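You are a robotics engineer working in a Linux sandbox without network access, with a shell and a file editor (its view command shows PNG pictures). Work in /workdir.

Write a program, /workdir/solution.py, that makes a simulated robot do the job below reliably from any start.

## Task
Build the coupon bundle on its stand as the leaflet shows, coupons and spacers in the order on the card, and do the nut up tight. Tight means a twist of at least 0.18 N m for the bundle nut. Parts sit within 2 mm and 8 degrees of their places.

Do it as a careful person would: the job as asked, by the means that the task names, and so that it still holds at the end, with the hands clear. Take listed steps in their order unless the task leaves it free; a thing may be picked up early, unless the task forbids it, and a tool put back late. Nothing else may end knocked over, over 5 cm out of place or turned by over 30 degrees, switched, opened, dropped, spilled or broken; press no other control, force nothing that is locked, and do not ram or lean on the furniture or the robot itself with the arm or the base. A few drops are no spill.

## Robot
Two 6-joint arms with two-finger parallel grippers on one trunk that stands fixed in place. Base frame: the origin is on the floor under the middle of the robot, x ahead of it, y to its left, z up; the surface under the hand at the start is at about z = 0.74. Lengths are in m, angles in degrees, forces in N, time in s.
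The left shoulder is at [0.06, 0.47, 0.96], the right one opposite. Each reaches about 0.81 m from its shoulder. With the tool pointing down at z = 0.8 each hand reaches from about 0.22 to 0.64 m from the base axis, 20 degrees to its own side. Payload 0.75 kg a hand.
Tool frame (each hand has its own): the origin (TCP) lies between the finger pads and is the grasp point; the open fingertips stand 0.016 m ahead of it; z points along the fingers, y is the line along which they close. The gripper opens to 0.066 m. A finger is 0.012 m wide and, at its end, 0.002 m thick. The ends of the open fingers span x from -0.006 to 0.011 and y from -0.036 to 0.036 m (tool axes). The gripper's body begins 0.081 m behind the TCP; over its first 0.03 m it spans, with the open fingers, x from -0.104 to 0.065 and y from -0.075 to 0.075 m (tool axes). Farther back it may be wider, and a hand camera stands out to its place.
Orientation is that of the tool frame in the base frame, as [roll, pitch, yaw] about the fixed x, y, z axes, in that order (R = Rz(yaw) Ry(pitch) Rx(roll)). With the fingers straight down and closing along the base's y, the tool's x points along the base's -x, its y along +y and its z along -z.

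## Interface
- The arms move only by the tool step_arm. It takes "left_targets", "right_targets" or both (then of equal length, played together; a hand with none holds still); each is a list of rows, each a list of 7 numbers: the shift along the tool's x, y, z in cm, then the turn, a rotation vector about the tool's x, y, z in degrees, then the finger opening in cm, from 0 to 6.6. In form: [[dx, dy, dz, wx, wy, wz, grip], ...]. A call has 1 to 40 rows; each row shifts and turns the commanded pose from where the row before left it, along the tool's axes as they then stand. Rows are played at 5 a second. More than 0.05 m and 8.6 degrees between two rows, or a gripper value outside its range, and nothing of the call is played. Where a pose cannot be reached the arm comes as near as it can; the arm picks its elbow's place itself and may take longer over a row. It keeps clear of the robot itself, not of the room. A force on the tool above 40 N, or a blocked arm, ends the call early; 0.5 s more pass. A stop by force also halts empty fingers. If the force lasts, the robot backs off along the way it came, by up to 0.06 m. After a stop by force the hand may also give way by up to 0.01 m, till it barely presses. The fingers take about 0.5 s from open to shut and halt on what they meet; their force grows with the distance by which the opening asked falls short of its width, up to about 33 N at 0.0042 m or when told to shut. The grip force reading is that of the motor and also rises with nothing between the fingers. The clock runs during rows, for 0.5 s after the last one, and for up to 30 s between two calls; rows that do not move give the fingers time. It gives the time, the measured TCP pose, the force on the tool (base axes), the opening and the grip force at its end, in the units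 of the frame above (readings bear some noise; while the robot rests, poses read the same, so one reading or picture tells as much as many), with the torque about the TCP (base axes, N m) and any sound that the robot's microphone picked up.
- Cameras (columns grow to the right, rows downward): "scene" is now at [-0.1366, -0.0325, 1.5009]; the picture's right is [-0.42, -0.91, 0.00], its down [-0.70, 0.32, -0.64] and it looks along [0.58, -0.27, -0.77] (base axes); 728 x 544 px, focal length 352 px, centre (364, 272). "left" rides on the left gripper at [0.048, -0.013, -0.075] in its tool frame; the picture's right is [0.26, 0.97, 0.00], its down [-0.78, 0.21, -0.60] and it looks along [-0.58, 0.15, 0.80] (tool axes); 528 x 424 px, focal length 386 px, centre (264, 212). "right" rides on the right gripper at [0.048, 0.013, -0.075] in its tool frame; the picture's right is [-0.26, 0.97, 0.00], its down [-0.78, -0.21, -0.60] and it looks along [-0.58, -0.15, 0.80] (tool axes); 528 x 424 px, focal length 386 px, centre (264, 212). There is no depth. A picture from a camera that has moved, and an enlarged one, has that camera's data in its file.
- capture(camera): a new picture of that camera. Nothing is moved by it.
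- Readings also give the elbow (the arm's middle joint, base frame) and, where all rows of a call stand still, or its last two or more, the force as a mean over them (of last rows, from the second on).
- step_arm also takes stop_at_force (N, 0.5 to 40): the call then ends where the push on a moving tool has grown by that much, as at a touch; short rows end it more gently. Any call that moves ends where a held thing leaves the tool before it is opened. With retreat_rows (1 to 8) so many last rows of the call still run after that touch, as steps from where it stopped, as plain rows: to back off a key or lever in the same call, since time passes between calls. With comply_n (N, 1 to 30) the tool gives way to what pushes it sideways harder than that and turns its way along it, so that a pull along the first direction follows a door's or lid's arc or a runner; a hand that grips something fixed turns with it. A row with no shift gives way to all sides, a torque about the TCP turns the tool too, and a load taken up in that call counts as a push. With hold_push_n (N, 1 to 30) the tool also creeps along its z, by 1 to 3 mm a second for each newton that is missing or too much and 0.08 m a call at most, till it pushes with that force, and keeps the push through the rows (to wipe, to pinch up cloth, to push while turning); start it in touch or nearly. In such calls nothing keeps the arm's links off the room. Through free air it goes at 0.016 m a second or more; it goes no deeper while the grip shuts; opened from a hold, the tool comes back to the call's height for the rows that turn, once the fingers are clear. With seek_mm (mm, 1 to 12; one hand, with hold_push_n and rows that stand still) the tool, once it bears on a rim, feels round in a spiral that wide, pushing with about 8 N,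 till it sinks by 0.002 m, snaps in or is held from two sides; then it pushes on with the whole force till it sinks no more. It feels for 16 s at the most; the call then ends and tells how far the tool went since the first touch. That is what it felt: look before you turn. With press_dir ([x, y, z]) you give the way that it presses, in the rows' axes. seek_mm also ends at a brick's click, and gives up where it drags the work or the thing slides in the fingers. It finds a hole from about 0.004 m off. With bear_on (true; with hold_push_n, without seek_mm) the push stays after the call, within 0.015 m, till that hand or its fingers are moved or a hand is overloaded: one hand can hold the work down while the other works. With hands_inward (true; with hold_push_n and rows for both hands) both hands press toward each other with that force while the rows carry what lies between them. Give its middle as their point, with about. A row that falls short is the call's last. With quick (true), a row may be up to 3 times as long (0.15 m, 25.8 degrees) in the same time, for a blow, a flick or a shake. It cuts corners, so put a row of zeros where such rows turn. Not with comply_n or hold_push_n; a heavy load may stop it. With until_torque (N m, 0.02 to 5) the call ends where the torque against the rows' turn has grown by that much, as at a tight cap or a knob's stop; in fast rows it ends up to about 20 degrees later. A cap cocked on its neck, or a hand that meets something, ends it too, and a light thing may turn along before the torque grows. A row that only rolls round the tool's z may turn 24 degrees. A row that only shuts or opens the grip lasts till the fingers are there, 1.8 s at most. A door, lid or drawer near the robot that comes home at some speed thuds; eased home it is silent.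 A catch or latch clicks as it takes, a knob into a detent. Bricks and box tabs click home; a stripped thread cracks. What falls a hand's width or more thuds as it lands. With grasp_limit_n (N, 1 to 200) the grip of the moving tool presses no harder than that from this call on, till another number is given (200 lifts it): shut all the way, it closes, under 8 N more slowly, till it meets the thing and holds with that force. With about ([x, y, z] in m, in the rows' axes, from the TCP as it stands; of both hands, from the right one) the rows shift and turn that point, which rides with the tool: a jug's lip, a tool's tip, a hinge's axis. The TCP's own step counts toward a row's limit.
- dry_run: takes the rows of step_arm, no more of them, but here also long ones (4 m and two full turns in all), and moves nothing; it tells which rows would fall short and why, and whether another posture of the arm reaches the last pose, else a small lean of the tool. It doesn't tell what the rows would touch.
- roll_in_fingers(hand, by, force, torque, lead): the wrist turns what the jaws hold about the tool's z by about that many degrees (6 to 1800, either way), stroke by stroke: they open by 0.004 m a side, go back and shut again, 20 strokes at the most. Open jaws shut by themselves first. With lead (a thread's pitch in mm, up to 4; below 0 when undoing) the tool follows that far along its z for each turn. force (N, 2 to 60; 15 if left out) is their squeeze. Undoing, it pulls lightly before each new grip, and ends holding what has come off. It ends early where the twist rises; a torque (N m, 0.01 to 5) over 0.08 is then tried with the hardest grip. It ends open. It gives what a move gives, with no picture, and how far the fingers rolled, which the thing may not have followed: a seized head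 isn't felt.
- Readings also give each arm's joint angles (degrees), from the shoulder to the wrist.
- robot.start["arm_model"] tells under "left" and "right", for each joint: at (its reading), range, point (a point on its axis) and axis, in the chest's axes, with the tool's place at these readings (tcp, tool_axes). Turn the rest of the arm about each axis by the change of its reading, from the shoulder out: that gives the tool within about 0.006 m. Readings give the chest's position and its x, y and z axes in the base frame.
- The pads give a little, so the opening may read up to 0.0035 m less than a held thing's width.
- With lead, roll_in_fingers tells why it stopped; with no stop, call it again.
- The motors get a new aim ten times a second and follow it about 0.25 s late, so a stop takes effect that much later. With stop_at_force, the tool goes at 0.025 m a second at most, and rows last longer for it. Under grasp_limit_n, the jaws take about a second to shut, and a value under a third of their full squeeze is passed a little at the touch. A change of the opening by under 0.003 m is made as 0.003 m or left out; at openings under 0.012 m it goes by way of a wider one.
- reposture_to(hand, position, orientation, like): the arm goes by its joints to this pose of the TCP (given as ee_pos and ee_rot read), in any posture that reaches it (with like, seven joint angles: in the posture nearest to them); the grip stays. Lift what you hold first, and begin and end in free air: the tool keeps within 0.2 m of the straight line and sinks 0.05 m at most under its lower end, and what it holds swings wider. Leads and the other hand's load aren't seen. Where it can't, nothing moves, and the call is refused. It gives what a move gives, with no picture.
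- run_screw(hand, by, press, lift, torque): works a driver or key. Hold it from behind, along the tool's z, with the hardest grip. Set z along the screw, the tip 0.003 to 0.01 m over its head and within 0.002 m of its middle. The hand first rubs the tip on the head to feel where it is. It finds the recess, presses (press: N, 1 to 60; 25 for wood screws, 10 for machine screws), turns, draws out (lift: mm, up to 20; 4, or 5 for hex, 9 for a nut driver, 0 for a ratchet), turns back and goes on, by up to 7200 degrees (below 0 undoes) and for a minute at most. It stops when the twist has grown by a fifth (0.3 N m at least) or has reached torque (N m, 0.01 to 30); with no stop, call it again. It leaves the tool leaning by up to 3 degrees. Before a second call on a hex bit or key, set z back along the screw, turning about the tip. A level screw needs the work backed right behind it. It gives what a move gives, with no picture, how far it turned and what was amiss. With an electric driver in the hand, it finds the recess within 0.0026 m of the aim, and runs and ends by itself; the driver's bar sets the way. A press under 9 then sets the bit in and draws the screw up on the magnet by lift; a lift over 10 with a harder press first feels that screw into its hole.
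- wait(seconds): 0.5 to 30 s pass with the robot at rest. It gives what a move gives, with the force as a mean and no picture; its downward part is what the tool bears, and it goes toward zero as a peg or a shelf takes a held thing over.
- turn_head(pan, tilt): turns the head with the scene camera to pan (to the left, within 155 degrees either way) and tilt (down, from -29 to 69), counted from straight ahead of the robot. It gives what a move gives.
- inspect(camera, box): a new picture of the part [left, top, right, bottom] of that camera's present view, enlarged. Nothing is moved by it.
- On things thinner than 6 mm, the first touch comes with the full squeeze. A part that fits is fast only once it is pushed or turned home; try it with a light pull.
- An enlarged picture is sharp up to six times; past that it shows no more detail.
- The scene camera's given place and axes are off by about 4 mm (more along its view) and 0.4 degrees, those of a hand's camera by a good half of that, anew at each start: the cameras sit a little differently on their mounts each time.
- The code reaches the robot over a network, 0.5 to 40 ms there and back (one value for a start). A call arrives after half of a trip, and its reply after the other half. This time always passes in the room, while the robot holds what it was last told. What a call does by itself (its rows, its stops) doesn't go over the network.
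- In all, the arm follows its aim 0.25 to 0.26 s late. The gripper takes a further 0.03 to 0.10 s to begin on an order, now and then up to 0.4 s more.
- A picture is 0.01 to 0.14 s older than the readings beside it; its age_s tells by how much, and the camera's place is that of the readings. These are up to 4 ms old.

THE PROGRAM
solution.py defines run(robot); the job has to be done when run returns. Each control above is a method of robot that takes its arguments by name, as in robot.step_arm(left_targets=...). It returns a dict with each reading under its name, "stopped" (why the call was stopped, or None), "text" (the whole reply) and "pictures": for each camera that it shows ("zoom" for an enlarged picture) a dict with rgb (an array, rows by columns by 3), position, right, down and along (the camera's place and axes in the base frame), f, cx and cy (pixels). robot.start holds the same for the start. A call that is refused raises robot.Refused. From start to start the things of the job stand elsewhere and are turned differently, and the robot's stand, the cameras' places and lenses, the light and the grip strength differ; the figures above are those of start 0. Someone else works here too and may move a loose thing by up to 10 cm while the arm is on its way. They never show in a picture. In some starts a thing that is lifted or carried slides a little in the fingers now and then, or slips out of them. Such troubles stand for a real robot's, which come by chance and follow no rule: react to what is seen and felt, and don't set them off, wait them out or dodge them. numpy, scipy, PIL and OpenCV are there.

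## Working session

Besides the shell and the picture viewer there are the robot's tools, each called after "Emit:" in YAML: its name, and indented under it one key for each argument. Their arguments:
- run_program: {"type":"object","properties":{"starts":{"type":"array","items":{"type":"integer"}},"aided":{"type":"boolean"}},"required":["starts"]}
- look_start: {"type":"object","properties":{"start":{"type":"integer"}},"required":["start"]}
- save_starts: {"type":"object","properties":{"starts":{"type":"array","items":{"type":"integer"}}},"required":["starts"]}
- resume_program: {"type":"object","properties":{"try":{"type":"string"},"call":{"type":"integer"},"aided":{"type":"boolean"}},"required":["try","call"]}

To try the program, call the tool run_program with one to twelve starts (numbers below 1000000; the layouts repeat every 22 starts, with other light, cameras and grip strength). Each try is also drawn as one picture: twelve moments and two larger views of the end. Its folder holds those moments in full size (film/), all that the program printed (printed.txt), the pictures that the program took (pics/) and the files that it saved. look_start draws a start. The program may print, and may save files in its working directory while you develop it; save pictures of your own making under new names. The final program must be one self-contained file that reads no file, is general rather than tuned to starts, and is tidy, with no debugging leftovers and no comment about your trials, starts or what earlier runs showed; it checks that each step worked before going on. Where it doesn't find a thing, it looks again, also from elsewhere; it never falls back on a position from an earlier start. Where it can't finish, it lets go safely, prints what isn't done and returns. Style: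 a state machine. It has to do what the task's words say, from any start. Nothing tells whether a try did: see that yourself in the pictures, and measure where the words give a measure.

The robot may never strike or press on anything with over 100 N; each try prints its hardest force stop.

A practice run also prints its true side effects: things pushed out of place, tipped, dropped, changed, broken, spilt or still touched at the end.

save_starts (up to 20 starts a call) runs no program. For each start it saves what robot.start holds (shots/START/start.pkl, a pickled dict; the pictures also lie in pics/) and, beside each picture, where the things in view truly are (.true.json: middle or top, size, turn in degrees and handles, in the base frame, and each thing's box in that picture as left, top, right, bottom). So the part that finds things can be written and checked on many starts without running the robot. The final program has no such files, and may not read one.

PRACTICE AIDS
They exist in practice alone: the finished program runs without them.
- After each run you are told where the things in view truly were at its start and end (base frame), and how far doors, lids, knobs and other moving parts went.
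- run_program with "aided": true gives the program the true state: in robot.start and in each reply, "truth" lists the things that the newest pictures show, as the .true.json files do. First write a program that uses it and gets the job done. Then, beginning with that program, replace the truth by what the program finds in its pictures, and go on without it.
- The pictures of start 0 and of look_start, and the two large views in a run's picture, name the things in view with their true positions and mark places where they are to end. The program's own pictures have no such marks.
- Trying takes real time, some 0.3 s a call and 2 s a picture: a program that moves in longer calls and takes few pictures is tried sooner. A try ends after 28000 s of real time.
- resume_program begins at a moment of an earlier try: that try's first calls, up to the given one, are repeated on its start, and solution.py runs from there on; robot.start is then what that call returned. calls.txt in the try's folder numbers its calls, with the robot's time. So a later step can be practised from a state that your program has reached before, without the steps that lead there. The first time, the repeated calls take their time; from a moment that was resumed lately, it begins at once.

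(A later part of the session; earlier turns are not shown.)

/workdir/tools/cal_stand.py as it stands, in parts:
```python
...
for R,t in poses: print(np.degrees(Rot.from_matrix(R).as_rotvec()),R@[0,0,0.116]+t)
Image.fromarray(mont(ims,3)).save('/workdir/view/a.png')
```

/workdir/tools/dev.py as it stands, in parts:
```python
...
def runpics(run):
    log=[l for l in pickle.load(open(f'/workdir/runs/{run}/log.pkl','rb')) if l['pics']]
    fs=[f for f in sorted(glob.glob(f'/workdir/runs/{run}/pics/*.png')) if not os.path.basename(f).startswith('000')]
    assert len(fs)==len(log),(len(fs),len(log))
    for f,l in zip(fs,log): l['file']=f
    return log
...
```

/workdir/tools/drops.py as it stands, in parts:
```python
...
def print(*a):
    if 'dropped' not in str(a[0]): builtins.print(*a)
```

Emit:
run_program:
  starts: [300,301,302,303,304,305,306,307,308,309,310,311]

```text
start 300: the program ran to its end; ended at 997 s after 539 calls; force stops 0; side effects: none; picture: runs/040_start300/film.png
truly, at the start (base frame, m): coupon stand middle [0.536, 0.01, 0.798], turned 99.0 degrees; end plate middle [0.447, 0.083, 0.756], turned 1.0 degrees; plastic spacer middle [0.508, -0.134, 0.75], turned 143.0 degrees; copper coupon middle [0.366, 0.124, 0.756], turned 2.0 degrees; brass spacer middle [0.624, -0.188, 0.744], turned -169.0 degrees; bronze coupon middle [0.443, 0.215, 0.756], turned 4.0 degrees; brass spacer middle [0.488, -0.193, 0.75], turned -23.0 degrees; brass coupon middle [0.364, 0.168, 0.756], turned 1.0 degrees; plastic spacer middle [0.589, -0.25, 0.744], turned 68.0 degrees; blued steel coupon middle [0.446, 0.127, 0.756], turned 3.0 degrees; steel spacer middle [0.599, 0.11, 0.744], turned 4.0 degrees; cast iron coupon middle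 [0.368, 0.08, 0.756], turned 0.0 degrees; steel spacer middle [0.473, -0.047, 0.744], turned 123.0 degrees; aluminium coupon middle [0.444, 0.171, 0.756], turned 2.0 degrees; plastic spacer middle [0.661, 0.081, 0.744], turned -17.0 degrees; end plate middle [0.363, 0.212, 0.756], turned 3.0 degrees
truly, at the end (base frame, m): coupon stand middle [0.257, 0.003, 0.798], turned -88.0 degrees; end plate middle [0.256, 0.003, 0.76], turned 92.0 degrees; copper coupon middle [0.257, 0.003, 0.772], turned 92.0 degrees; bronze coupon middle [0.256, 0.003, 0.783], turned 92.0 degrees; brass coupon middle [0.256, 0.003, 0.794], turned 92.0 degrees; blued steel coupon middle [0.256, 0.003, 0.805], turned 91.0 degrees; steel spacer middle [0.256, 0.003, 0.822], turned 21.0 degrees; cast iron coupon middle [0.256, 0.003, 0.816], turned 90.0 degrees; steel spacer middle [0.256, 0.003, 0.811], turned 68.0 degrees; aluminium coupon middle [0.257, 0.003, 0.827], turned 90.0 degrees; plastic spacer middle [0.257, 0.003, 0.799], turned 21.0 degrees; end plate middle [0.257, 0.003, 0.839], turned 90.0 degrees; bundle nut middle [0.257, 0.003, 0.848], turned -110.0 degrees

start 301: the program ran to its end; ended at 963 s after 518 calls; force stops 0; side effects: none; picture: runs/040_start301/film.png
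truly, at the start (base frame, m): coupon stand middle [0.543, 0.05, 0.798], turned -43.0 degrees; end plate middle [0.412, 0.216, 0.756], turned -30.0 degrees; plastic spacer middle [0.356, 0.001, 0.744], turned -152.0 degrees; copper coupon middle [0.364, 0.294, 0.756], turned -29.0 degrees; brass spacer middle [0.57, -0.168, 0.75], turned -77.0 degrees; bronze coupon middle [0.476, 0.332, 0.756], turned -27.0 degrees; brass coupon middle [0.385, 0.332, 0.756], turned -30.0 degrees; blued steel coupon middle [0.434, 0.255, 0.756], turned -28.0 degrees; steel spacer middle [0.625, -0.173, 0.744], turned 87.0 degrees; cast iron coupon middle [0.342, 0.255, 0.756], turned -31.0 degrees; steel spacer middle [0.546, -0.283, 0.744], turned 94.0 degrees; aluminium coupon middle [0.455, 0.293, 0.756], turned -29.0 degrees; plastic spacer middle [0.305, -0.155, 0.744], turned -174.0 degrees; end plate middle [0.406, 0.371, 0.756], turned -28.0 degrees; bundle nut middle [0.318, -0.337, 0.747], turned 160.0 degrees; ribbed board middle [0.409, 0.294, 0.747], turned -119.0 degrees
truly, at the end (base frame, m): coupon stand middle [0.259, -0.005, 0.798], turned -91.0 degrees; end plate middle [0.259, -0.005, 0.76], turned 89.0 degrees; copper coupon middle [0.259, -0.005, 0.772], turned 89.0 degrees; bronze coupon middle [0.259, -0.005, 0.783], turned -92.0 degrees; brass coupon middle [0.259, -0.005, 0.794], turned -92.0 degrees; blued steel coupon middle [0.259, -0.005, 0.805], turned 88.0 degrees; cast iron coupon middle [0.259, -0.005, 0.816], turned 89.0 degrees; aluminium coupon middle [0.259, -0.005, 0.827], turned -92.0 degrees; end plate middle [0.259, -0.005, 0.839], turned -92.0 degrees; bundle nut middle [0.259, -0.005, 0.848], turned 66.0 degrees; ribbed board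 middle [0.409, 0.294, 0.747], turned -119.0 degrees

start 302: the program ran to its end; ended at 1053 s after 597 calls; force stops 0; side effects: none; picture: runs/040_start302/film.png
truly, at the start (base frame, m): coupon stand middle [0.395, -0.091, 0.798], turned -92.0 degrees; end plate middle [0.545, 0.097, 0.756], turned 6.0 degrees; plastic spacer middle [0.621, -0.306, 0.744], turned 40.0 degrees; copper coupon middle [0.46, 0.131, 0.756], turned 7.0 degrees; brass spacer middle [0.561, -0.102, 0.744], turned -161.0 degrees; bronze coupon middle [0.528, 0.228, 0.756], turned 9.0 degrees; brass spacer middle [0.49, -0.248, 0.75], turned -38.0 degrees; brass coupon middle [0.455, 0.174, 0.756], turned 6.0 degrees; plastic spacer middle [0.355, -0.343, 0.744], turned 125.0 degrees; blued steel coupon middle [0.54, 0.141, 0.756], turned 8.0 degrees; steel spacer middle [0.535, -0.05, 0.744], turned 73.0 degrees; cast iron coupon middle [0.466, 0.087, 0.756], turned 5.0 degrees; steel spacer middle [0.478, -0.123, 0.744], turned -177.0 degrees; aluminium coupon middle [0.534, 0.185, 0.756], turned 7.0 degrees; plastic spacer middle [0.644, -0.085, 0.744], turned -179.0 degrees; end plate middle [0.449, 0.218, 0.756], turned 8.0 degrees
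truly, at the end (base frame, m): coupon stand middle [0.292, 0.003, 0.798], turned -91.0 degrees; end plate middle [0.292, 0.003, 0.839], turned 88.0 degrees; copper coupon middle [0.292, 0.003, 0.772], turned 90.0 degrees; bronze coupon middle [0.292, 0.003, 0.783], turned 89.0 degrees; brass coupon middle [0.292, 0.003, 0.794], turned 89.0 degrees; blued steel coupon middle [0.292, 0.003, 0.805], turned 89.0 degrees; cast iron coupon middle [0.292, 0.003, 0.816], turned 89.0 degrees; aluminium coupon middle [0.292, 0.003, 0.827], turned 88.0 degrees; end plate middle [0.292, 0.002, 0.76], turned 89.0 degrees; bundle nut middle [0.292, 0.003, 0.848], turned -75.0 degrees

start 303: the program ran to its end; ended at 1089 s after 601 calls; force stops 0; side effects: none; picture: runs/040_start303/film.png
truly, at the start (base frame, m): coupon stand middle [0.585, -0.042, 0.798], turned -140.0 degrees; end plate middle [0.545, 0.157, 0.756], turned -17.0 degrees; plastic spacer middle [0.341, 0.007, 0.744], turned 150.0 degrees; copper coupon middle [0.48, 0.222, 0.756], turned -16.0 degrees; brass spacer middle [0.629, 0.067, 0.744], turned -21.0 degrees; bronze coupon middle [0.581, 0.284, 0.756], turned -14.0 degrees; brass spacer middle [0.593, -0.305, 0.744], turned -151.0 degrees; brass coupon middle [0.492, 0.264, 0.756], turned -17.0 degrees; plastic spacer middle [0.429, -0.065, 0.744], turned -166.0 degrees; blued steel coupon middle [0.557, 0.2, 0.756], turned -15.0 degrees; cast iron coupon middle [0.468, 0.179, 0.756], turned -18.0 degrees; steel spacer middle [0.599, -0.126, 0.744], turned 143.0 degrees; aluminium coupon middle [0.569, 0.242, 0.756], turned -16.0 degrees; plastic spacer middle [0.47, -0.036, 0.744], turned -7.0 degrees; end plate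 middle [0.504, 0.306, 0.756], turned -15.0 degrees; bundle nut middle [0.645, -0.247, 0.747], turned 31.0 degrees
truly, at the end (base frame, m): coupon stand middle [0.25, 0.0, 0.798], turned -88.0 degrees; end plate middle [0.251, 0.0, 0.76], turned 92.0 degrees; plastic spacer middle [0.251, 0.0, 0.766], turned -75.0 degrees; copper coupon middle [0.25, 0.0, 0.772], turned 92.0 degrees; brass spacer middle [0.251, 0.0, 0.777], turned 7.0 degrees; bronze coupon middle [0.251, 0.0, 0.783], turned 92.0 degrees; brass coupon middle [0.251, 0.0, 0.794], turned 92.0 degrees; plastic spacer middle [0.25, 0.0, 0.799], turned 155.0 degrees; blued steel coupon middle [0.251, 0.0, 0.805], turned 93.0 degrees; cast iron coupon middle [0.25, 0.0, 0.816], turned 92.0 degrees; aluminium coupon middle [0.25, 0.0, 0.827], turned 92.0 degrees; end plate middle [0.25, 0.0, 0.839], turned 91.0 degrees; bundle nut middle [0.25, 0.0, 0.848], turned 27.0 degrees

start 304: the program ran to its end; ended at 2090 s after 955 calls; force stops 0; side effects: cb grey on the floor; picture: runs/040_start304/film.png
truly, at the start (base frame, m): coupon stand middle [0.553, -0.196, 0.798], turned -47.0 degrees; end plate middle [0.51, -0.034, 0.756], turned -4.0 degrees; plastic spacer middle [0.688, -0.274, 0.744], turned 131.0 degrees; copper coupon middle [0.433, 0.015, 0.756], turned -3.0 degrees; bronze coupon middle [0.518, 0.098, 0.756], turned -1.0 degrees; brass spacer middle [0.65, -0.251, 0.744], turned -134.0 degrees; brass coupon middle [0.436, 0.059, 0.756], turned -4.0 degrees; plastic spacer middle [0.511, -0.429, 0.75], turned -124.0 degrees; blued steel coupon middle [0.513, 0.01, 0.756], turned -2.0 degrees; steel spacer middle [0.284, -0.403, 0.744], turned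 -69.0 degrees; cast iron coupon middle [0.43, -0.029, 0.756], turned -5.0 degrees; steel spacer middle [0.368, -0.356, 0.744], turned -106.0 degrees; aluminium coupon middle [0.516, 0.054, 0.756], turned -3.0 degrees; plastic spacer middle [0.518, -0.116, 0.744], turned -35.0 degrees; end plate middle [0.438, 0.103, 0.756], turned -2.0 degrees; bundle nut middle [0.382, -0.181, 0.747], turned 130.0 degrees
truly, at the end (base frame, m): coupon stand middle [0.294, -0.001, 0.798], turned -90.0 degrees; end plate middle [0.51, -0.034, 0.756], turned -4.0 degrees; copper coupon middle [0.294, -0.001, 0.771], turned 90.0 degrees; bronze coupon middle [0.294, -0.001, 0.782], turned 90.0 degrees; brass coupon middle [0.294, -0.001, 0.793], turned 90.0 degrees; plastic spacer middle [0.511, -0.429, 0.75], turned -124.0 degrees; blued steel coupon middle [0.294, -0.001, 0.804], turned 91.0 degrees; cast iron coupon middle [0.294, -0.002, 0.816], turned -90.0 degrees; aluminium coupon middle [0.516, 0.054, 0.756], turned -3.0 degrees; end plate middle [0.294, -0.001, 0.76], turned 90.0 degrees; bundle nut middle [0.382, -0.181, 0.747], turned 130.0 degrees
Not done: the grey spacer is not where it was seen. Still to be stacked: grey spacer, silver coupon, white spacer, red end plate. The nut is not known to be tight.

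start 305: the program ran to its end; ended at 1129 s after 628 calls; force stops 0; side effects: none; picture: runs/040_start305/film.png
truly, at the start (base frame, m): coupon stand middle [0.578, 0.021, 0.798], turned -73.0 degrees; end plate middle [0.6, 0.147, 0.756], turned 9.0 degrees; plastic spacer middle [0.489, -0.273, 0.75], turned 131.0 degrees; copper coupon middle [0.513, 0.176, 0.756], turned 10.0 degrees; brass spacer middle [0.587, -0.234, 0.744], turned -131.0 degrees; bronze coupon middle [0.577, 0.277, 0.756], turned 12.0 degrees; brass coupon middle [0.506, 0.219, 0.756], turned 9.0 degrees; plastic spacer middle [0.439, -0.044, 0.744], turned 1.0 degrees; blued steel coupon middle [0.592, 0.19, 0.756], turned 11.0 degrees; steel spacer middle [0.666, -0.119, 0.744], turned -158.0 degrees; cast iron coupon middle [0.521, 0.133, 0.756], turned 8.0 degrees; steel spacer middle [0.552, -0.056, 0.744], turned 120.0 degrees; aluminium coupon middle [0.584, 0.233, 0.756], turned 10.0 degrees; plastic spacer middle [0.359, -0.202, 0.744], turned -109.0 degrees; end plate middle [0.498, 0.262, 0.756], turned 11.0 degrees; bundle nut middle [0.505, 0.008, 0.747], turned 94.0 degrees
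truly, at the end (base frame, m): coupon stand middle [0.293, 0.003, 0.798], turned -90.0 degrees; end plate middle [0.293, 0.003, 0.839], turned 90.0 degrees; copper coupon middle [0.293, 0.004, 0.772], turned 90.0 degrees; bronze coupon middle [0.293, 0.003, 0.783], turned 90.0 degrees; brass coupon middle [0.293, 0.004, 0.794], turned 91.0 degrees; plastic spacer middle [0.293, 0.003, 0.766], turned -44.0 degrees; blued steel coupon middle [0.293, 0.004, 0.805], turned 90.0 degrees; cast iron coupon middle [0.293, 0.004, 0.816], turned 90.0 degrees; aluminium coupon middle [0.293, 0.004, 0.827], turned 89.0 degrees; end plate middle [0.293, 0.004, 0.76], turned 90.0 degrees; bundle nut middle [0.293, 0.003, 0.848], turned 94.0 degrees

start 306: the program ran to its end; ended at 1044 s after 573 calls; force stops 0; side effects: none; picture: runs/040_start306/film.png
truly, at the start (base frame, m): coupon stand middle [0.448, -0.173, 0.798], turned -163.0 degrees; end plate middle [0.484, -0.03, 0.756], turned -15.0 degrees; copper coupon middle [0.417, 0.032, 0.756], turned -14.0 degrees; brass spacer middle [0.611, -0.327, 0.744], turned 6.0 degrees; bronze coupon middle [0.516, 0.098, 0.756], turned -12.0 degrees; brass spacer middle [0.524, -0.192, 0.744], turned 99.0 degrees; brass coupon middle [0.428, 0.075, 0.756], turned -15.0 degrees; plastic spacer middle [0.41, -0.352, 0.744], turned 161.0 degrees; blued steel coupon middle [0.495, 0.013, 0.756], turned -13.0 degrees; steel spacer middle [0.613, -0.111, 0.744], turned 55.0 degrees; cast iron coupon middle [0.407, -0.011, 0.756], turned -16.0 degrees; steel spacer middle [0.651, -0.258, 0.744], turned -29.0 degrees; aluminium coupon middle [0.505, 0.056, 0.756], turned -14.0 degrees; plastic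 spacer middle [0.651, -0.406, 0.744], turned 79.0 degrees; end plate middle [0.438, 0.117, 0.756], turned -13.0 degrees; bundle nut middle [0.611, -0.632, 0.747], turned 42.0 degrees
truly, at the end (base frame, m): coupon stand middle [0.272, -0.007, 0.798], turned -93.0 degrees; end plate middle [0.272, -0.008, 0.839], turned -95.0 degrees; copper coupon middle [0.272, -0.007, 0.772], turned 86.0 degrees; bronze coupon middle [0.272, -0.007, 0.783], turned 86.0 degrees; brass coupon middle [0.272, -0.007, 0.794], turned 86.0 degrees; blued steel coupon middle [0.272, -0.008, 0.805], turned -94.0 degrees; cast iron coupon middle [0.272, -0.008, 0.816], turned -94.0 degrees; aluminium coupon middle [0.272, -0.008, 0.827], turned 85.0 degrees; end plate middle [0.272, -0.007, 0.76], turned 86.0 degrees; bundle nut middle [0.272, -0.007, 0.848], turned 20.0 degrees; spacer board middle [0.51, -0.4, 0.743], turned -90.0 degrees

start 307: the program ran to its end; ended at 1103 s after 640 calls; force stops 0; side effects: none; picture: runs/040_start307/film.png
truly, at the start (base frame, m): coupon stand middle [0.48, 0.004, 0.798], turned 96.0 degrees; end plate middle [0.474, 0.099, 0.756], turned -10.0 degrees; plastic spacer middle [0.336, -0.08, 0.744], turned -95.0 degrees; copper coupon middle [0.402, 0.155, 0.756], turned -9.0 degrees; brass spacer middle [0.374, -0.041, 0.744], turned -171.0 degrees; bronze coupon middle [0.495, 0.229, 0.756], turned -7.0 degrees; brass spacer middle [0.324, -0.176, 0.744], turned -48.0 degrees; brass coupon middle [0.409, 0.198, 0.756], turned -10.0 degrees; plastic spacer middle [0.585, -0.242, 0.75], turned -113.0 degrees; blued steel coupon middle [0.481, 0.142, 0.756], turned -8.0 degrees; cast iron coupon middle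 [0.395, 0.112, 0.756], turned -11.0 degrees; aluminium coupon middle [0.488, 0.186, 0.756], turned -9.0 degrees; plastic spacer middle [0.583, -0.071, 0.744], turned -146.0 degrees; end plate middle [0.416, 0.242, 0.756], turned -8.0 degrees; bundle nut middle [0.593, 0.02, 0.747], turned 24.0 degrees; ribbed board middle [0.445, 0.17, 0.747], turned -99.0 degrees
truly, at the end (base frame, m): coupon stand middle [0.273, -0.024, 0.798], turned -97.0 degrees; end plate middle [0.273, -0.024, 0.76], turned 82.0 degrees; copper coupon middle [0.273, -0.024, 0.772], turned 82.0 degrees; bronze coupon middle [0.273, -0.024, 0.783], turned -97.0 degrees; brass coupon middle [0.273, -0.024, 0.794], turned 82.0 degrees; blued steel coupon middle [0.273, -0.024, 0.805], turned 82.0 degrees; cast iron coupon middle [0.273, -0.025, 0.816], turned 82.0 degrees; aluminium coupon middle [0.273, -0.025, 0.827], turned 81.0 degrees; end plate middle [0.272, -0.025, 0.839], turned 85.0 degrees; bundle nut middle [0.273, -0.024, 0.848], turned 20.0 degrees

start 308: the program ran to its end; ended at 1067 s after 581 calls; force stops 0; side effects: none; picture: runs/040_start308/film.png
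truly, at the start (base frame, m): coupon stand middle [0.556, -0.143, 0.798], turned -96.0 degrees; end plate middle [0.502, -0.029, 0.756], turned -21.0 degrees; plastic spacer middle [0.528, -0.273, 0.744], turned 36.0 degrees; copper coupon middle [0.441, 0.039, 0.756], turned -20.0 degrees; brass spacer middle [0.599, -0.239, 0.744], turned -172.0 degrees; bronze coupon middle [0.546, 0.095, 0.756], turned -18.0 degrees; brass spacer middle [0.344, -0.391, 0.75], turned -78.0 degrees; brass coupon middle [0.456, 0.08, 0.756], turned -21.0 degrees; blued steel coupon middle [0.517, 0.012, 0.756], turned -19.0 degrees; cast iron coupon middle [0.426, -0.002, 0.756], turned -22.0 degrees; steel spacer middle [0.6, -0.328, 0.744], turned -131.0 degrees; aluminium coupon middle [0.531, 0.053, 0.756], turned -20.0 degrees; plastic spacer middle [0.572, -0.434, 0.744], turned 132.0 degrees; end plate middle [0.471, 0.122, 0.756], turned -19.0 degrees; bundle nut middle [0.529, -0.631, 0.747], turned -117.0 degrees; spacer board middle [0.383, -0.333, 0.743], turned -125.0 degrees
truly, at the end (base frame, m): coupon stand middle [0.271, -0.003, 0.798], turned -90.0 degrees; end plate middle [0.271, -0.003, 0.76], turned -91.0 degrees; copper coupon middle [0.271, -0.002, 0.772], turned 91.0 degrees; bronze coupon middle [0.271, -0.003, 0.783], turned -90.0 degrees; brass coupon middle [0.271, -0.003, 0.794], turned 90.0 degrees; blued steel coupon middle [0.271, -0.003, 0.805], turned -91.0 degrees; cast iron coupon middle [0.271, -0.003, 0.816], turned -91.0 degrees; aluminium coupon middle [0.271, -0.003, 0.827], turned -91.0 degrees; end plate middle [0.271, -0.003, 0.839], turned 88.0 degrees; bundle nut middle [0.271, -0.003, 0.848], turned -147.0 degrees; spacer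 board middle [0.383, -0.333, 0.743], turned -125.0 degrees

start 309: the program ran to its end; ended at 1165 s after 636 calls; force stops 0; side effects: none; picture: runs/040_start309/film.png
truly, at the start (base frame, m): coupon stand middle [0.59, -0.106, 0.798], turned -104.0 degrees; end plate middle [0.493, 0.016, 0.756], turned -6.0 degrees; plastic spacer middle [0.577, -0.252, 0.744], turned 101.0 degrees; copper coupon middle [0.417, 0.067, 0.756], turned -5.0 degrees; brass spacer middle [0.598, -0.32, 0.744], turned -115.0 degrees; bronze coupon middle [0.504, 0.148, 0.756], turned -3.0 degrees; brass spacer middle [0.616, -0.237, 0.744], turned 175.0 degrees; brass coupon middle [0.42, 0.111, 0.756], turned -6.0 degrees; plastic spacer middle [0.681, -0.29, 0.744], turned 143.0 degrees; blued steel coupon middle [0.496, 0.06, 0.756], turned -4.0 degrees; cast iron coupon middle [0.413, 0.023, 0.756], turned -7.0 degrees; steel spacer middle [0.437, -0.302, 0.747], turned 125.0 degrees; aluminium coupon middle [0.5, 0.104, 0.756], turned -5.0 degrees; plastic spacer middle [0.432, -0.201, 0.744], turned -50.0 degrees; end plate middle [0.424, 0.154, 0.756], turned -4.0 degrees; bundle nut middle [0.468, -0.101, 0.747], turned 121.0 degrees
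truly, at the end (base frame, m): coupon stand middle [0.259, 0.006, 0.798], turned -93.0 degrees; end plate middle [0.259, 0.005, 0.76], turned -93.0 degrees; copper coupon middle [0.259, 0.006, 0.771], turned -93.0 degrees; bronze coupon middle [0.259, 0.006, 0.783], turned 87.0 degrees; brass coupon middle [0.259, 0.006, 0.794], turned 86.0 degrees; blued steel coupon middle [0.259, 0.005, 0.805], turned -93.0 degrees; cast iron coupon middle [0.259, 0.006, 0.816], turned -94.0 degrees; aluminium coupon middle [0.259, 0.005, 0.827], turned 85.0 degrees; end plate middle [0.259, 0.005, 0.839], turned 85.0 degrees; bundle nut middle [0.259, 0.006, 0.848], turned 10.0 degrees; spacer board middle [0.501, -0.385, 0.743], turned -82.0 degrees

start 310: the program ran to its end; ended at 1819 s after 833 calls; force stops 0; side effects: none; picture: runs/040_start310/film.png
truly, at the start (base frame, m): coupon stand middle [0.382, -0.23, 0.798], turned 69.0 degrees; end plate middle [0.524, -0.068, 0.756], turned -7.0 degrees; plastic spacer middle [0.469, -0.251, 0.744], turned -111.0 degrees; copper coupon middle [0.449, -0.016, 0.756], turned -6.0 degrees; brass spacer middle [0.422, -0.573, 0.744], turned -75.0 degrees; bronze coupon middle [0.538, 0.063, 0.756], turned -4.0 degrees; brass spacer middle [0.523, -0.241, 0.744], turned 106.0 degrees; brass coupon middle [0.454, 0.028, 0.756], turned -7.0 degrees; plastic spacer middle [0.375, -0.449, 0.744], turned -98.0 degrees; blued steel coupon middle [0.529, -0.024, 0.756], turned -5.0 degrees; steel spacer middle [0.597, -0.201, 0.744], turned -115.0 degrees; cast iron coupon middle [0.445, -0.06, 0.756], turned -8.0 degrees; steel spacer middle [0.681, -0.208, 0.744], turned 69.0 degrees; aluminium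 coupon middle [0.533, 0.019, 0.756], turned -6.0 degrees; end plate middle [0.458, 0.071, 0.756], turned -5.0 degrees; bundle nut middle [0.663, -0.458, 0.747], turned 19.0 degrees
truly, at the end (base frame, m): coupon stand middle [0.294, 0.001, 0.798], turned -91.0 degrees; end plate middle [0.294, 0.0, 0.838], turned -90.0 degrees; copper coupon middle [0.293, 0.001, 0.771], turned -90.0 degrees; bronze coupon middle [0.294, 0.001, 0.782], turned 89.0 degrees; brass coupon middle [0.294, 0.001, 0.793], turned 90.0 degrees; blued steel coupon middle [0.294, 0.0, 0.804], turned -91.0 degrees; cast iron coupon middle [0.294, 0.0, 0.815], turned -91.0 degrees; aluminium coupon middle [0.293, 0.0, 0.826], turned -91.0 degrees; end plate middle [0.294, 0.001, 0.76], turned 90.0 degrees; bundle nut middle [0.374, -0.15, 0.747], turned 143.0 degrees; spacer board middle [0.51, -0.4, 0.743], turned -90.0 degrees
Not done: the right arm stopped: stopped in row 9 (right hand): the held thing left the tool; the commanded pose is now the measured one. Still to be stacked: nothing. The nut is not known to be tight.

start 311: the program ran to its end; ended at 958 s after 521 calls; force stops 0; side effects: none; picture: runs/040_start311/film.png
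truly, at the start (base frame, m): coupon stand middle [0.443, 0.073, 0.798], turned -33.0 degrees; end plate middle [0.631, 0.304, 0.756], turned 36.0 degrees; plastic spacer middle [0.427, -0.103, 0.744], turned 95.0 degrees; copper coupon middle [0.541, 0.291, 0.756], turned 37.0 degrees; brass spacer middle [0.602, 0.056, 0.744], turned 90.0 degrees; bronze coupon middle [0.552, 0.409, 0.756], turned 39.0 degrees; brass spacer middle [0.518, 0.064, 0.744], turned -73.0 degrees; brass coupon middle [0.514, 0.326, 0.756], turned 36.0 degrees; plastic spacer middle [0.399, -0.042, 0.744], turned -50.0 degrees; blued steel coupon middle [0.605, 0.339, 0.756], turned 38.0 degrees; cast iron coupon middle [0.567, 0.256, 0.756], turned 35.0 degrees; steel spacer middle [0.47, -0.129, 0.744], turned -167.0 degrees; aluminium coupon middle [0.578, 0.374, 0.756], turned 37.0 degrees; plastic spacer middle [0.693, 0.155, 0.744], turned 38.0 degrees; end plate middle [0.488, 0.361, 0.756], turned 38.0 degrees; bundle nut middle [0.625, -0.247, 0.747], turned -94.0 degrees
truly, at the end (base frame, m): coupon stand middle [0.269, -0.001, 0.798], turned -91.0 degrees; end plate middle [0.269, 0.0, 0.839], turned 88.0 degrees; copper coupon middle [0.269, -0.001, 0.772], turned 89.0 degrees; bronze coupon middle [0.269, 0.0, 0.783], turned 89.0 degrees; brass coupon middle [0.269, -0.001, 0.794], turned 89.0 degrees; blued steel coupon middle [0.27, -0.001, 0.805], turned 90.0 degrees; cast iron coupon middle [0.269, -0.001, 0.816], turned 89.0 degrees; aluminium coupon middle [0.269, 0.0, 0.827], turned 88.0 degrees; plastic spacer middle [0.269, 0.0, 0.833], turned 66.0 degrees; end plate middle [0.269, -0.001, 0.76], turned 89.0 degrees; bundle nut middle [0.269, -0.001,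 0.848], turned -156.0 degrees
```

```bash
cd /workdir; ls runs/040_start310 runs/040_start310/film; wc -l runs/040_start310/calls.txt; sed -n 470,833p runs/040_start310/calls.txt | awk '{printf "%s ", $0; if (NR%4==0) print ""}' | cut -c1-260; ls runs/040_start310/pics | tail -5
```

```text
runs/040_start310:
calls.txt
film
film.png
pics
printed.txt
solution.py

runs/040_start310/film:
00_0s.png
01_57s.png
02_132s.png
03_228s.png
04_359s.png
05_550s.png
06_801s.png
07_941s.png
08_1171s.png
09_1452s.png
10_1658s.png
11_1819s.png
833 runs/040_start310/calls.txt
470 862.4 s capture 471 869.4 s step_arm 472 873.1 s step_arm 473 873.1 s capture 
474 878.2 s step_arm 475 878.3 s capture 476 885.9 s step_arm 477 886.0 s capture 
478 891.4 s step_arm 479 894.8 s step_arm 480 894.8 s capture 481 898.8 s step_arm 
482 898.8 s capture 483 902.0 s step_arm 484 905.4 s step_arm 485 905.5 s capture 
486 909.0 s step_arm 487 909.0 s capture 488 912.2 s step_arm 489 912.2 s capture 
490 915.9 s step_arm 491 915.9 s capture 492 919.0 s step_arm 493 919.0 s capture 
494 924.7 s step_arm 495 927.4 s step_arm 496 933.0 s step_arm 497 935.3 s step_arm 
498 939.7 s step_arm 499 940.7 s turn_head 500 940.7 s capture 501 940.8 s inspect 
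502 940.8 s inspect 503 940.9 s inspect 504 940.9 s inspect 505 940.9 s inspect 
506 941.0 s inspect 507 941.0 s inspect 508 941.1 s inspect 509 974.4 s step_arm 
510 974.4 s inspect 511 989.6 s step_arm 512 989.6 s inspect 513 1002.3 s step_arm 
514 1006.7 s step_arm 515 1006.7 s inspect 516 1018.8 s step_arm 517 1018.8 s inspect 
518 1030.8 s step_arm 519 1034.2 s step_arm 520 1034.2 s capture 521 1039.3 s step_arm 
522 1039.3 s capture 523 1047.0 s step_arm 524 1047.1 s capture 525 1053.3 s step_arm 
526 1056.7 s step_arm 527 1056.7 s capture 528 1060.7 s step_arm 529 1060.7 s capture 
530 1063.9 s step_arm 531 1067.3 s step_arm 532 1067.3 s capture 533 1070.9 s step_arm 
534 1070.9 s capture 535 1074.1 s step_arm 536 1074.1 s capture 537 1077.7 s step_arm 
538 1077.7 s capture 539 1080.8 s step_arm 540 1080.8 s capture 541 1084.9 s step_arm 
542 1089.5 s step_arm 543 1092.1 s step_arm 544 1097.6 s step_arm 545 1100.0 s step_arm 
546 1104.1 s step_arm 547 1105.2 s turn_head 548 1105.2 s capture 549 1105.2 s inspect 
550 1105.2 s inspect 551 1105.3 s inspect 552 1105.3 s inspect 553 1105.4 s inspect 
554 1105.4 s inspect 555 1105.5 s inspect 556 1105.5 s inspect 557 1139.2 s step_arm 
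558 1139.3 s inspect 559 1154.4 s step_arm 560 1154.4 s inspect 561 1171.5 s step_arm 
562 1175.3 s step_arm 563 1175.3 s inspect 564 1190.6 s step_arm 565 1190.6 s inspect 
566 1204.8 s step_arm 567 1204.8 s capture 568 1209.8 s step_arm 569 1209.8 s capture 
570 1217.1 s step_arm 571 1217.2 s capture 572 1224.2 s step_arm 573 1228.0 s step_arm 
574 1228.0 s capture 575 1233.1 s step_arm 576 1233.2 s capture 577 1240.7 s step_arm 
578 1240.7 s capture 579 1246.0 s step_arm 580 1249.3 s step_arm 581 1249.4 s capture 
582 1253.5 s step_arm 583 1253.5 s capture 584 1256.7 s step_arm 585 1256.7 s capture 
586 1260.9 s step_arm 587 1264.3 s step_arm 588 1264.3 s capture 589 1267.7 s step_arm 
590 1267.7 s capture 591 1270.8 s step_arm 592 1270.8 s capture 593 1274.5 s step_arm 
594 1274.5 s capture 595 1277.7 s step_arm 596 1277.7 s capture 597 1281.8 s step_arm 
598 1282.9 s turn_head 599 1282.9 s capture 600 1282.9 s inspect 601 1283.0 s inspect 
602 1283.0 s inspect 603 1283.1 s inspect 604 1283.1 s inspect 605 1283.1 s inspect 
606 1283.2 s inspect 607 1283.2 s inspect 608 1303.5 s step_arm 609 1303.5 s capture 
610 1308.5 s step_arm 611 1308.5 s capture 612 1315.8 s step_arm 613 1315.8 s capture 
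614 1322.6 s step_arm 615 1326.4 s step_arm 616 1326.4 s capture 617 1331.6 s step_arm 
618 1331.6 s capture 619 1339.3 s step_arm 620 1339.3 s capture 621 1344.8 s step_arm 
622 1348.2 s step_arm 623 1348.2 s capture 624 1352.0 s step_arm 625 1352.1 s capture 
626 1355.2 s step_arm 627 1358.5 s step_arm 628 1358.6 s capture 629 1362.1 s step_arm 
630 1362.1 s capture 631 1365.3 s step_arm 632 1365.3 s capture 633 1368.9 s step_arm 
634 1368.9 s capture 635 1372.1 s step_arm 636 1372.2 s capture 637 1376.3 s step_arm 
638 1377.4 s turn_head 639 1377.4 s capture 640 1377.4 s inspect 641 1377.5 s inspect 
642 1377.5 s inspect 643 1377.5 s inspect 644 1377.6 s inspect 645 1377.6 s inspect 
646 1377.7 s inspect 647 1377.7 s inspect 648 1396.7 s step_arm 649 1396.7 s capture 
650 1401.6 s step_arm 651 1401.7 s capture 652 1408.9 s step_arm 653 1408.9 s capture 
654 1415.7 s step_arm 655 1419.5 s step_arm 656 1419.5 s capture 657 1424.7 s step_arm 
658 1424.8 s capture 659 1432.4 s step_arm 660 1432.4 s capture 661 1437.7 s step_arm 
662 1441.0 s step_arm 663 1441.0 s capture 664 1444.9 s step_arm 665 1444.9 s capture 
666 1448.0 s step_arm 667 1448.1 s capture 668 1451.8 s step_arm 669 1455.2 s step_arm 
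670 1455.2 s capture 671 1458.9 s step_arm 672 1459.0 s capture 673 1462.2 s step_arm 
674 1462.2 s capture 675 1465.9 s step_arm 676 1465.9 s capture 677 1469.1 s step_arm 
678 1469.1 s capture 679 1473.6 s step_arm 680 1474.6 s turn_head 681 1474.6 s capture 
682 1474.7 s inspect 683 1474.7 s inspect 684 1474.8 s inspect 685 1474.8 s inspect 
686 1474.8 s inspect 687 1474.9 s inspect 688 1474.9 s inspect 689 1475.0 s inspect 
690 1495.5 s step_arm 691 1495.5 s capture 692 1500.5 s step_arm 693 1500.5 s capture 
694 1507.7 s step_arm 695 1507.7 s capture 696 1514.6 s step_arm 697 1518.4 s step_arm 
698 1518.4 s capture 699 1523.4 s step_arm 700 1523.4 s capture 701 1531.2 s step_arm 
702 1531.2 s capture 703 1536.5 s step_arm 704 1539.9 s step_arm 705 1539.9 s capture 
706 1543.5 s step_arm 707 1543.5 s capture 708 1546.8 s step_arm 709 1546.8 s capture 
710 1550.7 s step_arm 711 1554.0 s step_arm 712 1554.1 s capture 713 1557.6 s step_arm 
714 1557.6 s capture 715 1560.7 s step_arm 716 1560.7 s capture 717 1564.3 s step_arm 
718 1564.3 s capture 719 1567.5 s step_arm 720 1567.5 s capture 721 1571.8 s step_arm 
722 1572.9 s turn_head 723 1572.9 s capture 724 1572.9 s inspect 725 1573.0 s inspect 
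726 1573.0 s inspect 727 1573.0 s inspect 728 1573.1 s inspect 729 1573.1 s inspect 
730 1573.2 s inspect 731 1573.2 s inspect 732 1591.6 s step_arm 733 1591.6 s capture 
734 1596.6 s step_arm 735 1596.6 s capture 736 1604.0 s step_arm 737 1604.0 s capture 
738 1610.7 s step_arm 739 1614.5 s step_arm 740 1614.5 s capture 741 1619.5 s step_arm 
742 1619.6 s capture 743 1627.3 s step_arm 744 1627.3 s capture 745 1632.8 s step_arm 
746 1636.1 s step_arm 747 1636.2 s capture 748 1640.2 s step_arm 749 1640.2 s capture 
750 1643.5 s step_arm 751 1643.5 s capture 752 1647.6 s step_arm 753 1651.0 s step_arm 
754 1651.0 s capture 755 1654.5 s step_arm 756 1654.5 s capture 757 1657.7 s step_arm 
758 1657.7 s capture 759 1661.3 s step_arm 760 1661.3 s capture 761 1664.5 s step_arm 
762 1664.5 s capture 763 1668.7 s step_arm 764 1669.8 s turn_head 765 1669.8 s capture 
766 1669.8 s inspect 767 1669.8 s inspect 768 1669.9 s inspect 769 1669.9 s inspect 
770 1670.0 s inspect 771 1670.0 s inspect 772 1670.1 s inspect 773 1670.1 s inspect 
774 1689.0 s step_arm 775 1689.1 s capture 776 1694.0 s step_arm 777 1694.1 s capture 
778 1701.3 s step_arm 779 1701.3 s capture 780 1708.2 s step_arm 781 1712.0 s step_arm 
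782 1712.0 s capture 783 1717.1 s step_arm 784 1717.1 s capture 785 1724.9 s step_arm 
786 1724.9 s capture 787 1730.3 s step_arm 788 1733.7 s step_arm 789 1733.7 s capture 
790 1737.5 s step_arm 791 1737.5 s capture 792 1740.7 s step_arm 793 1740.7 s capture 
794 1744.8 s step_arm 795 1748.2 s step_arm 796 1748.3 s capture 797 1751.8 s step_arm 
798 1751.8 s capture 799 1755.0 s step_arm 800 1755.1 s capture 801 1758.6 s step_arm 
802 1758.6 s capture 803 1761.8 s step_arm 804 1761.8 s capture 805 1766.0 s step_arm 
806 1767.0 s turn_head 807 1767.0 s capture 808 1767.0 s inspect 809 1767.1 s inspect 
810 1767.1 s inspect 811 1767.2 s inspect 812 1767.2 s inspect 813 1767.2 s inspect 
814 1767.3 s inspect 815 1767.3 s inspect 816 1789.3 s step_arm 817 1789.3 s inspect 
818 1797.4 s step_arm 819 1797.4 s inspect 820 1800.0 s step_arm 821 1801.0 s step_arm 
822 1802.3 s step_arm 823 1803.2 s step_arm 824 1804.2 s step_arm 825 1805.7 s step_arm 
826 1808.8 s step_arm 827 1808.9 s inspect 828 1811.6 s step_arm 829 1812.7 s step_arm 
830 1813.8 s step_arm 831 1815.0 s step_arm 832 1815.7 s reposture_to 833 1819.5 s step_arm 
873_zoom.png
875_zoom.json
875_zoom.png
883_zoom.json
883_zoom.png
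```

View /workdir/runs/040_start310/film.png

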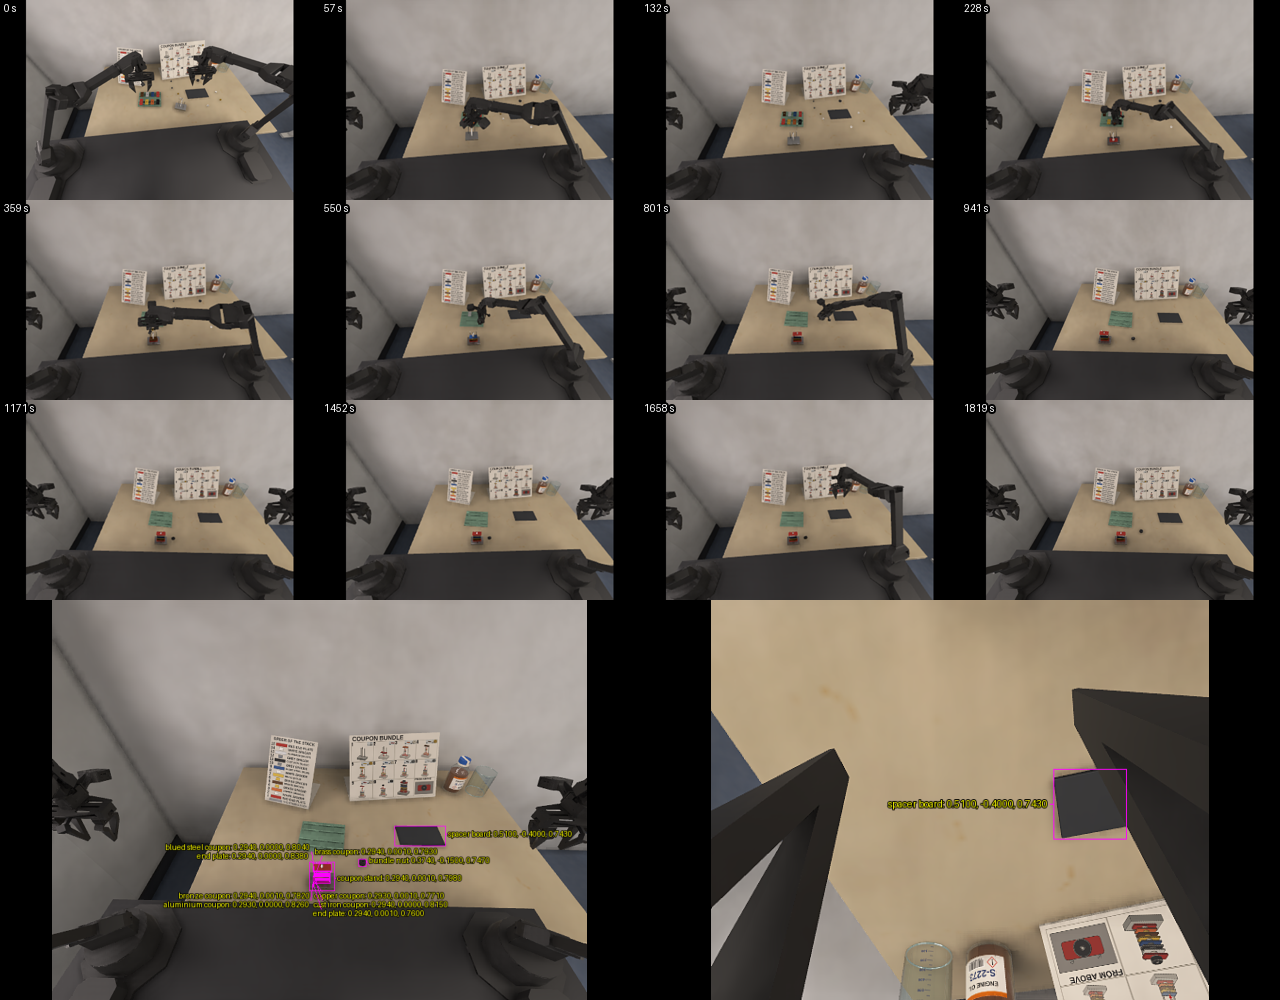

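View /workdir/runs/040_start304/film.png

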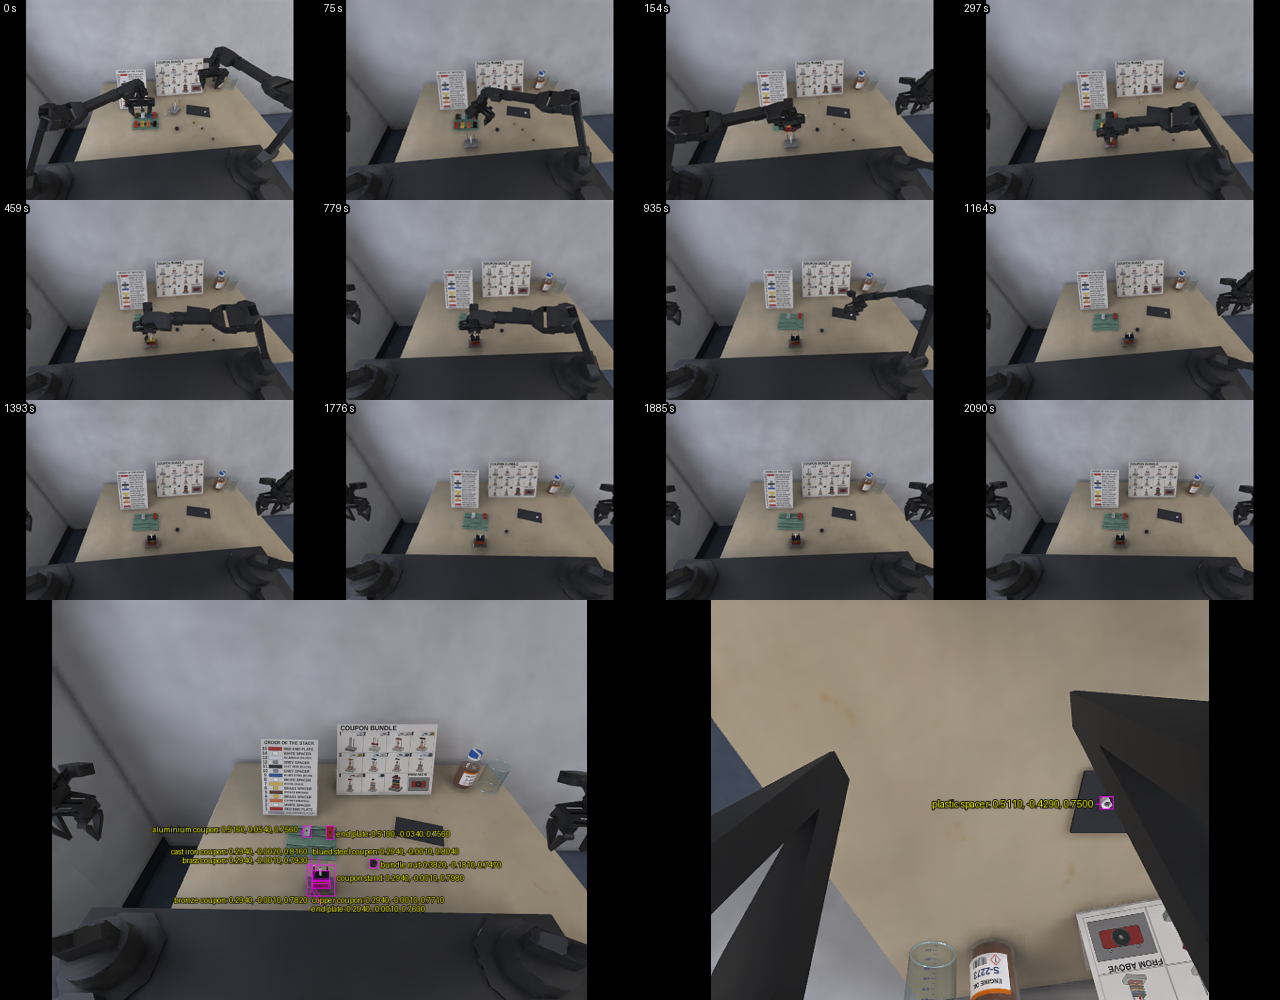

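```bash
cd /workdir; cat > tools/sheet.py <<'E'
"""sheet.py RUN t0 t1 [cols] [filter]: contact sheet of a try's pictures (no recording needed)"""
import sys,glob,os,cv2,numpy as np
run,t0,t1=sys.argv[1],float(sys.argv[2]),float(sys.argv[3]); cols=int(sys.argv[4]) if len(sys.argv)>4 else 5
calls=[l.split() for l in open(f'/workdir/runs/{run}/calls.txt')]
shots=[c for c in calls if c[3] in('capture','inspect')]
fs=[f for f in sorted(glob.glob(f'/workdir/runs/{run}/pics/*.png'),key=lambda f:int(os.path.basename(f).split('_')[0])) if not os.path.basename(f).startswith('000')]
assert len(fs)==len(shots),(len(fs),len(shots))
W=1600//cols; H=W*4//5; ims=[]
for c,f in zip(shots,fs):
    if t0<=float(c[1])<=t1:
        im=cv2.resize(cv2.imread(f),(W,H),interpolation=cv2.INTER_AREA); im=(255*(im/255.)**.75).astype(np.uint8)
        cv2.putText(im,f'#{c[0]} {c[1]} {os.path.basename(f)[:-4]}',(3,14),0,.45,(0,255,255)); ims.append(im)
while len(ims)%cols: ims.append(np.zeros((H,W,3),np.uint8))
cv2.imwrite('/workdir/view/a.png',np.vstack([np.hstack(ims[i:i+cols]) for i in range(0,len(ims),cols)])); print(len(ims))
E
sed -n 425,472p runs/040_start310/calls.txt | awk '{printf "%s ", $0; if (NR%6==0) print ""}'; python3 tools/sheet.py 040_start310 780 870 5
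```

```text
425 760.6 s inspect 426 760.6 s inspect 427 783.5 s step_arm 428 783.5 s inspect 429 789.2 s step_arm 430 789.3 s inspect 
431 791.7 s step_arm 432 793.1 s step_arm 433 794.0 s step_arm 434 795.1 s step_arm 435 796.5 s step_arm 436 796.5 s inspect 
437 801.4 s step_arm 438 803.1 s step_arm 439 804.0 s step_arm 440 805.2 s step_arm 441 806.9 s step_arm 442 808.8 s step_arm 
443 808.8 s inspect 444 811.8 s step_arm 445 813.2 s step_arm 446 814.8 s step_arm 447 816.1 s step_arm 448 817.0 s step_arm 
449 820.9 s step_arm 450 822.0 s step_arm 451 823.9 s step_arm 452 824.9 s step_arm 453 825.6 s reposture_to 454 829.2 s step_arm 
455 830.2 s turn_head 456 830.2 s capture 457 830.3 s inspect 458 830.3 s inspect 459 830.4 s inspect 460 830.4 s inspect 
461 830.5 s inspect 462 830.5 s inspect 463 830.5 s inspect 464 830.6 s inspect 465 850.2 s step_arm 466 850.2 s capture 
467 855.1 s step_arm 468 855.1 s capture 469 862.4 s step_arm 470 862.4 s capture 471 869.4 s step_arm 472 873.1 s step_arm 
20
```

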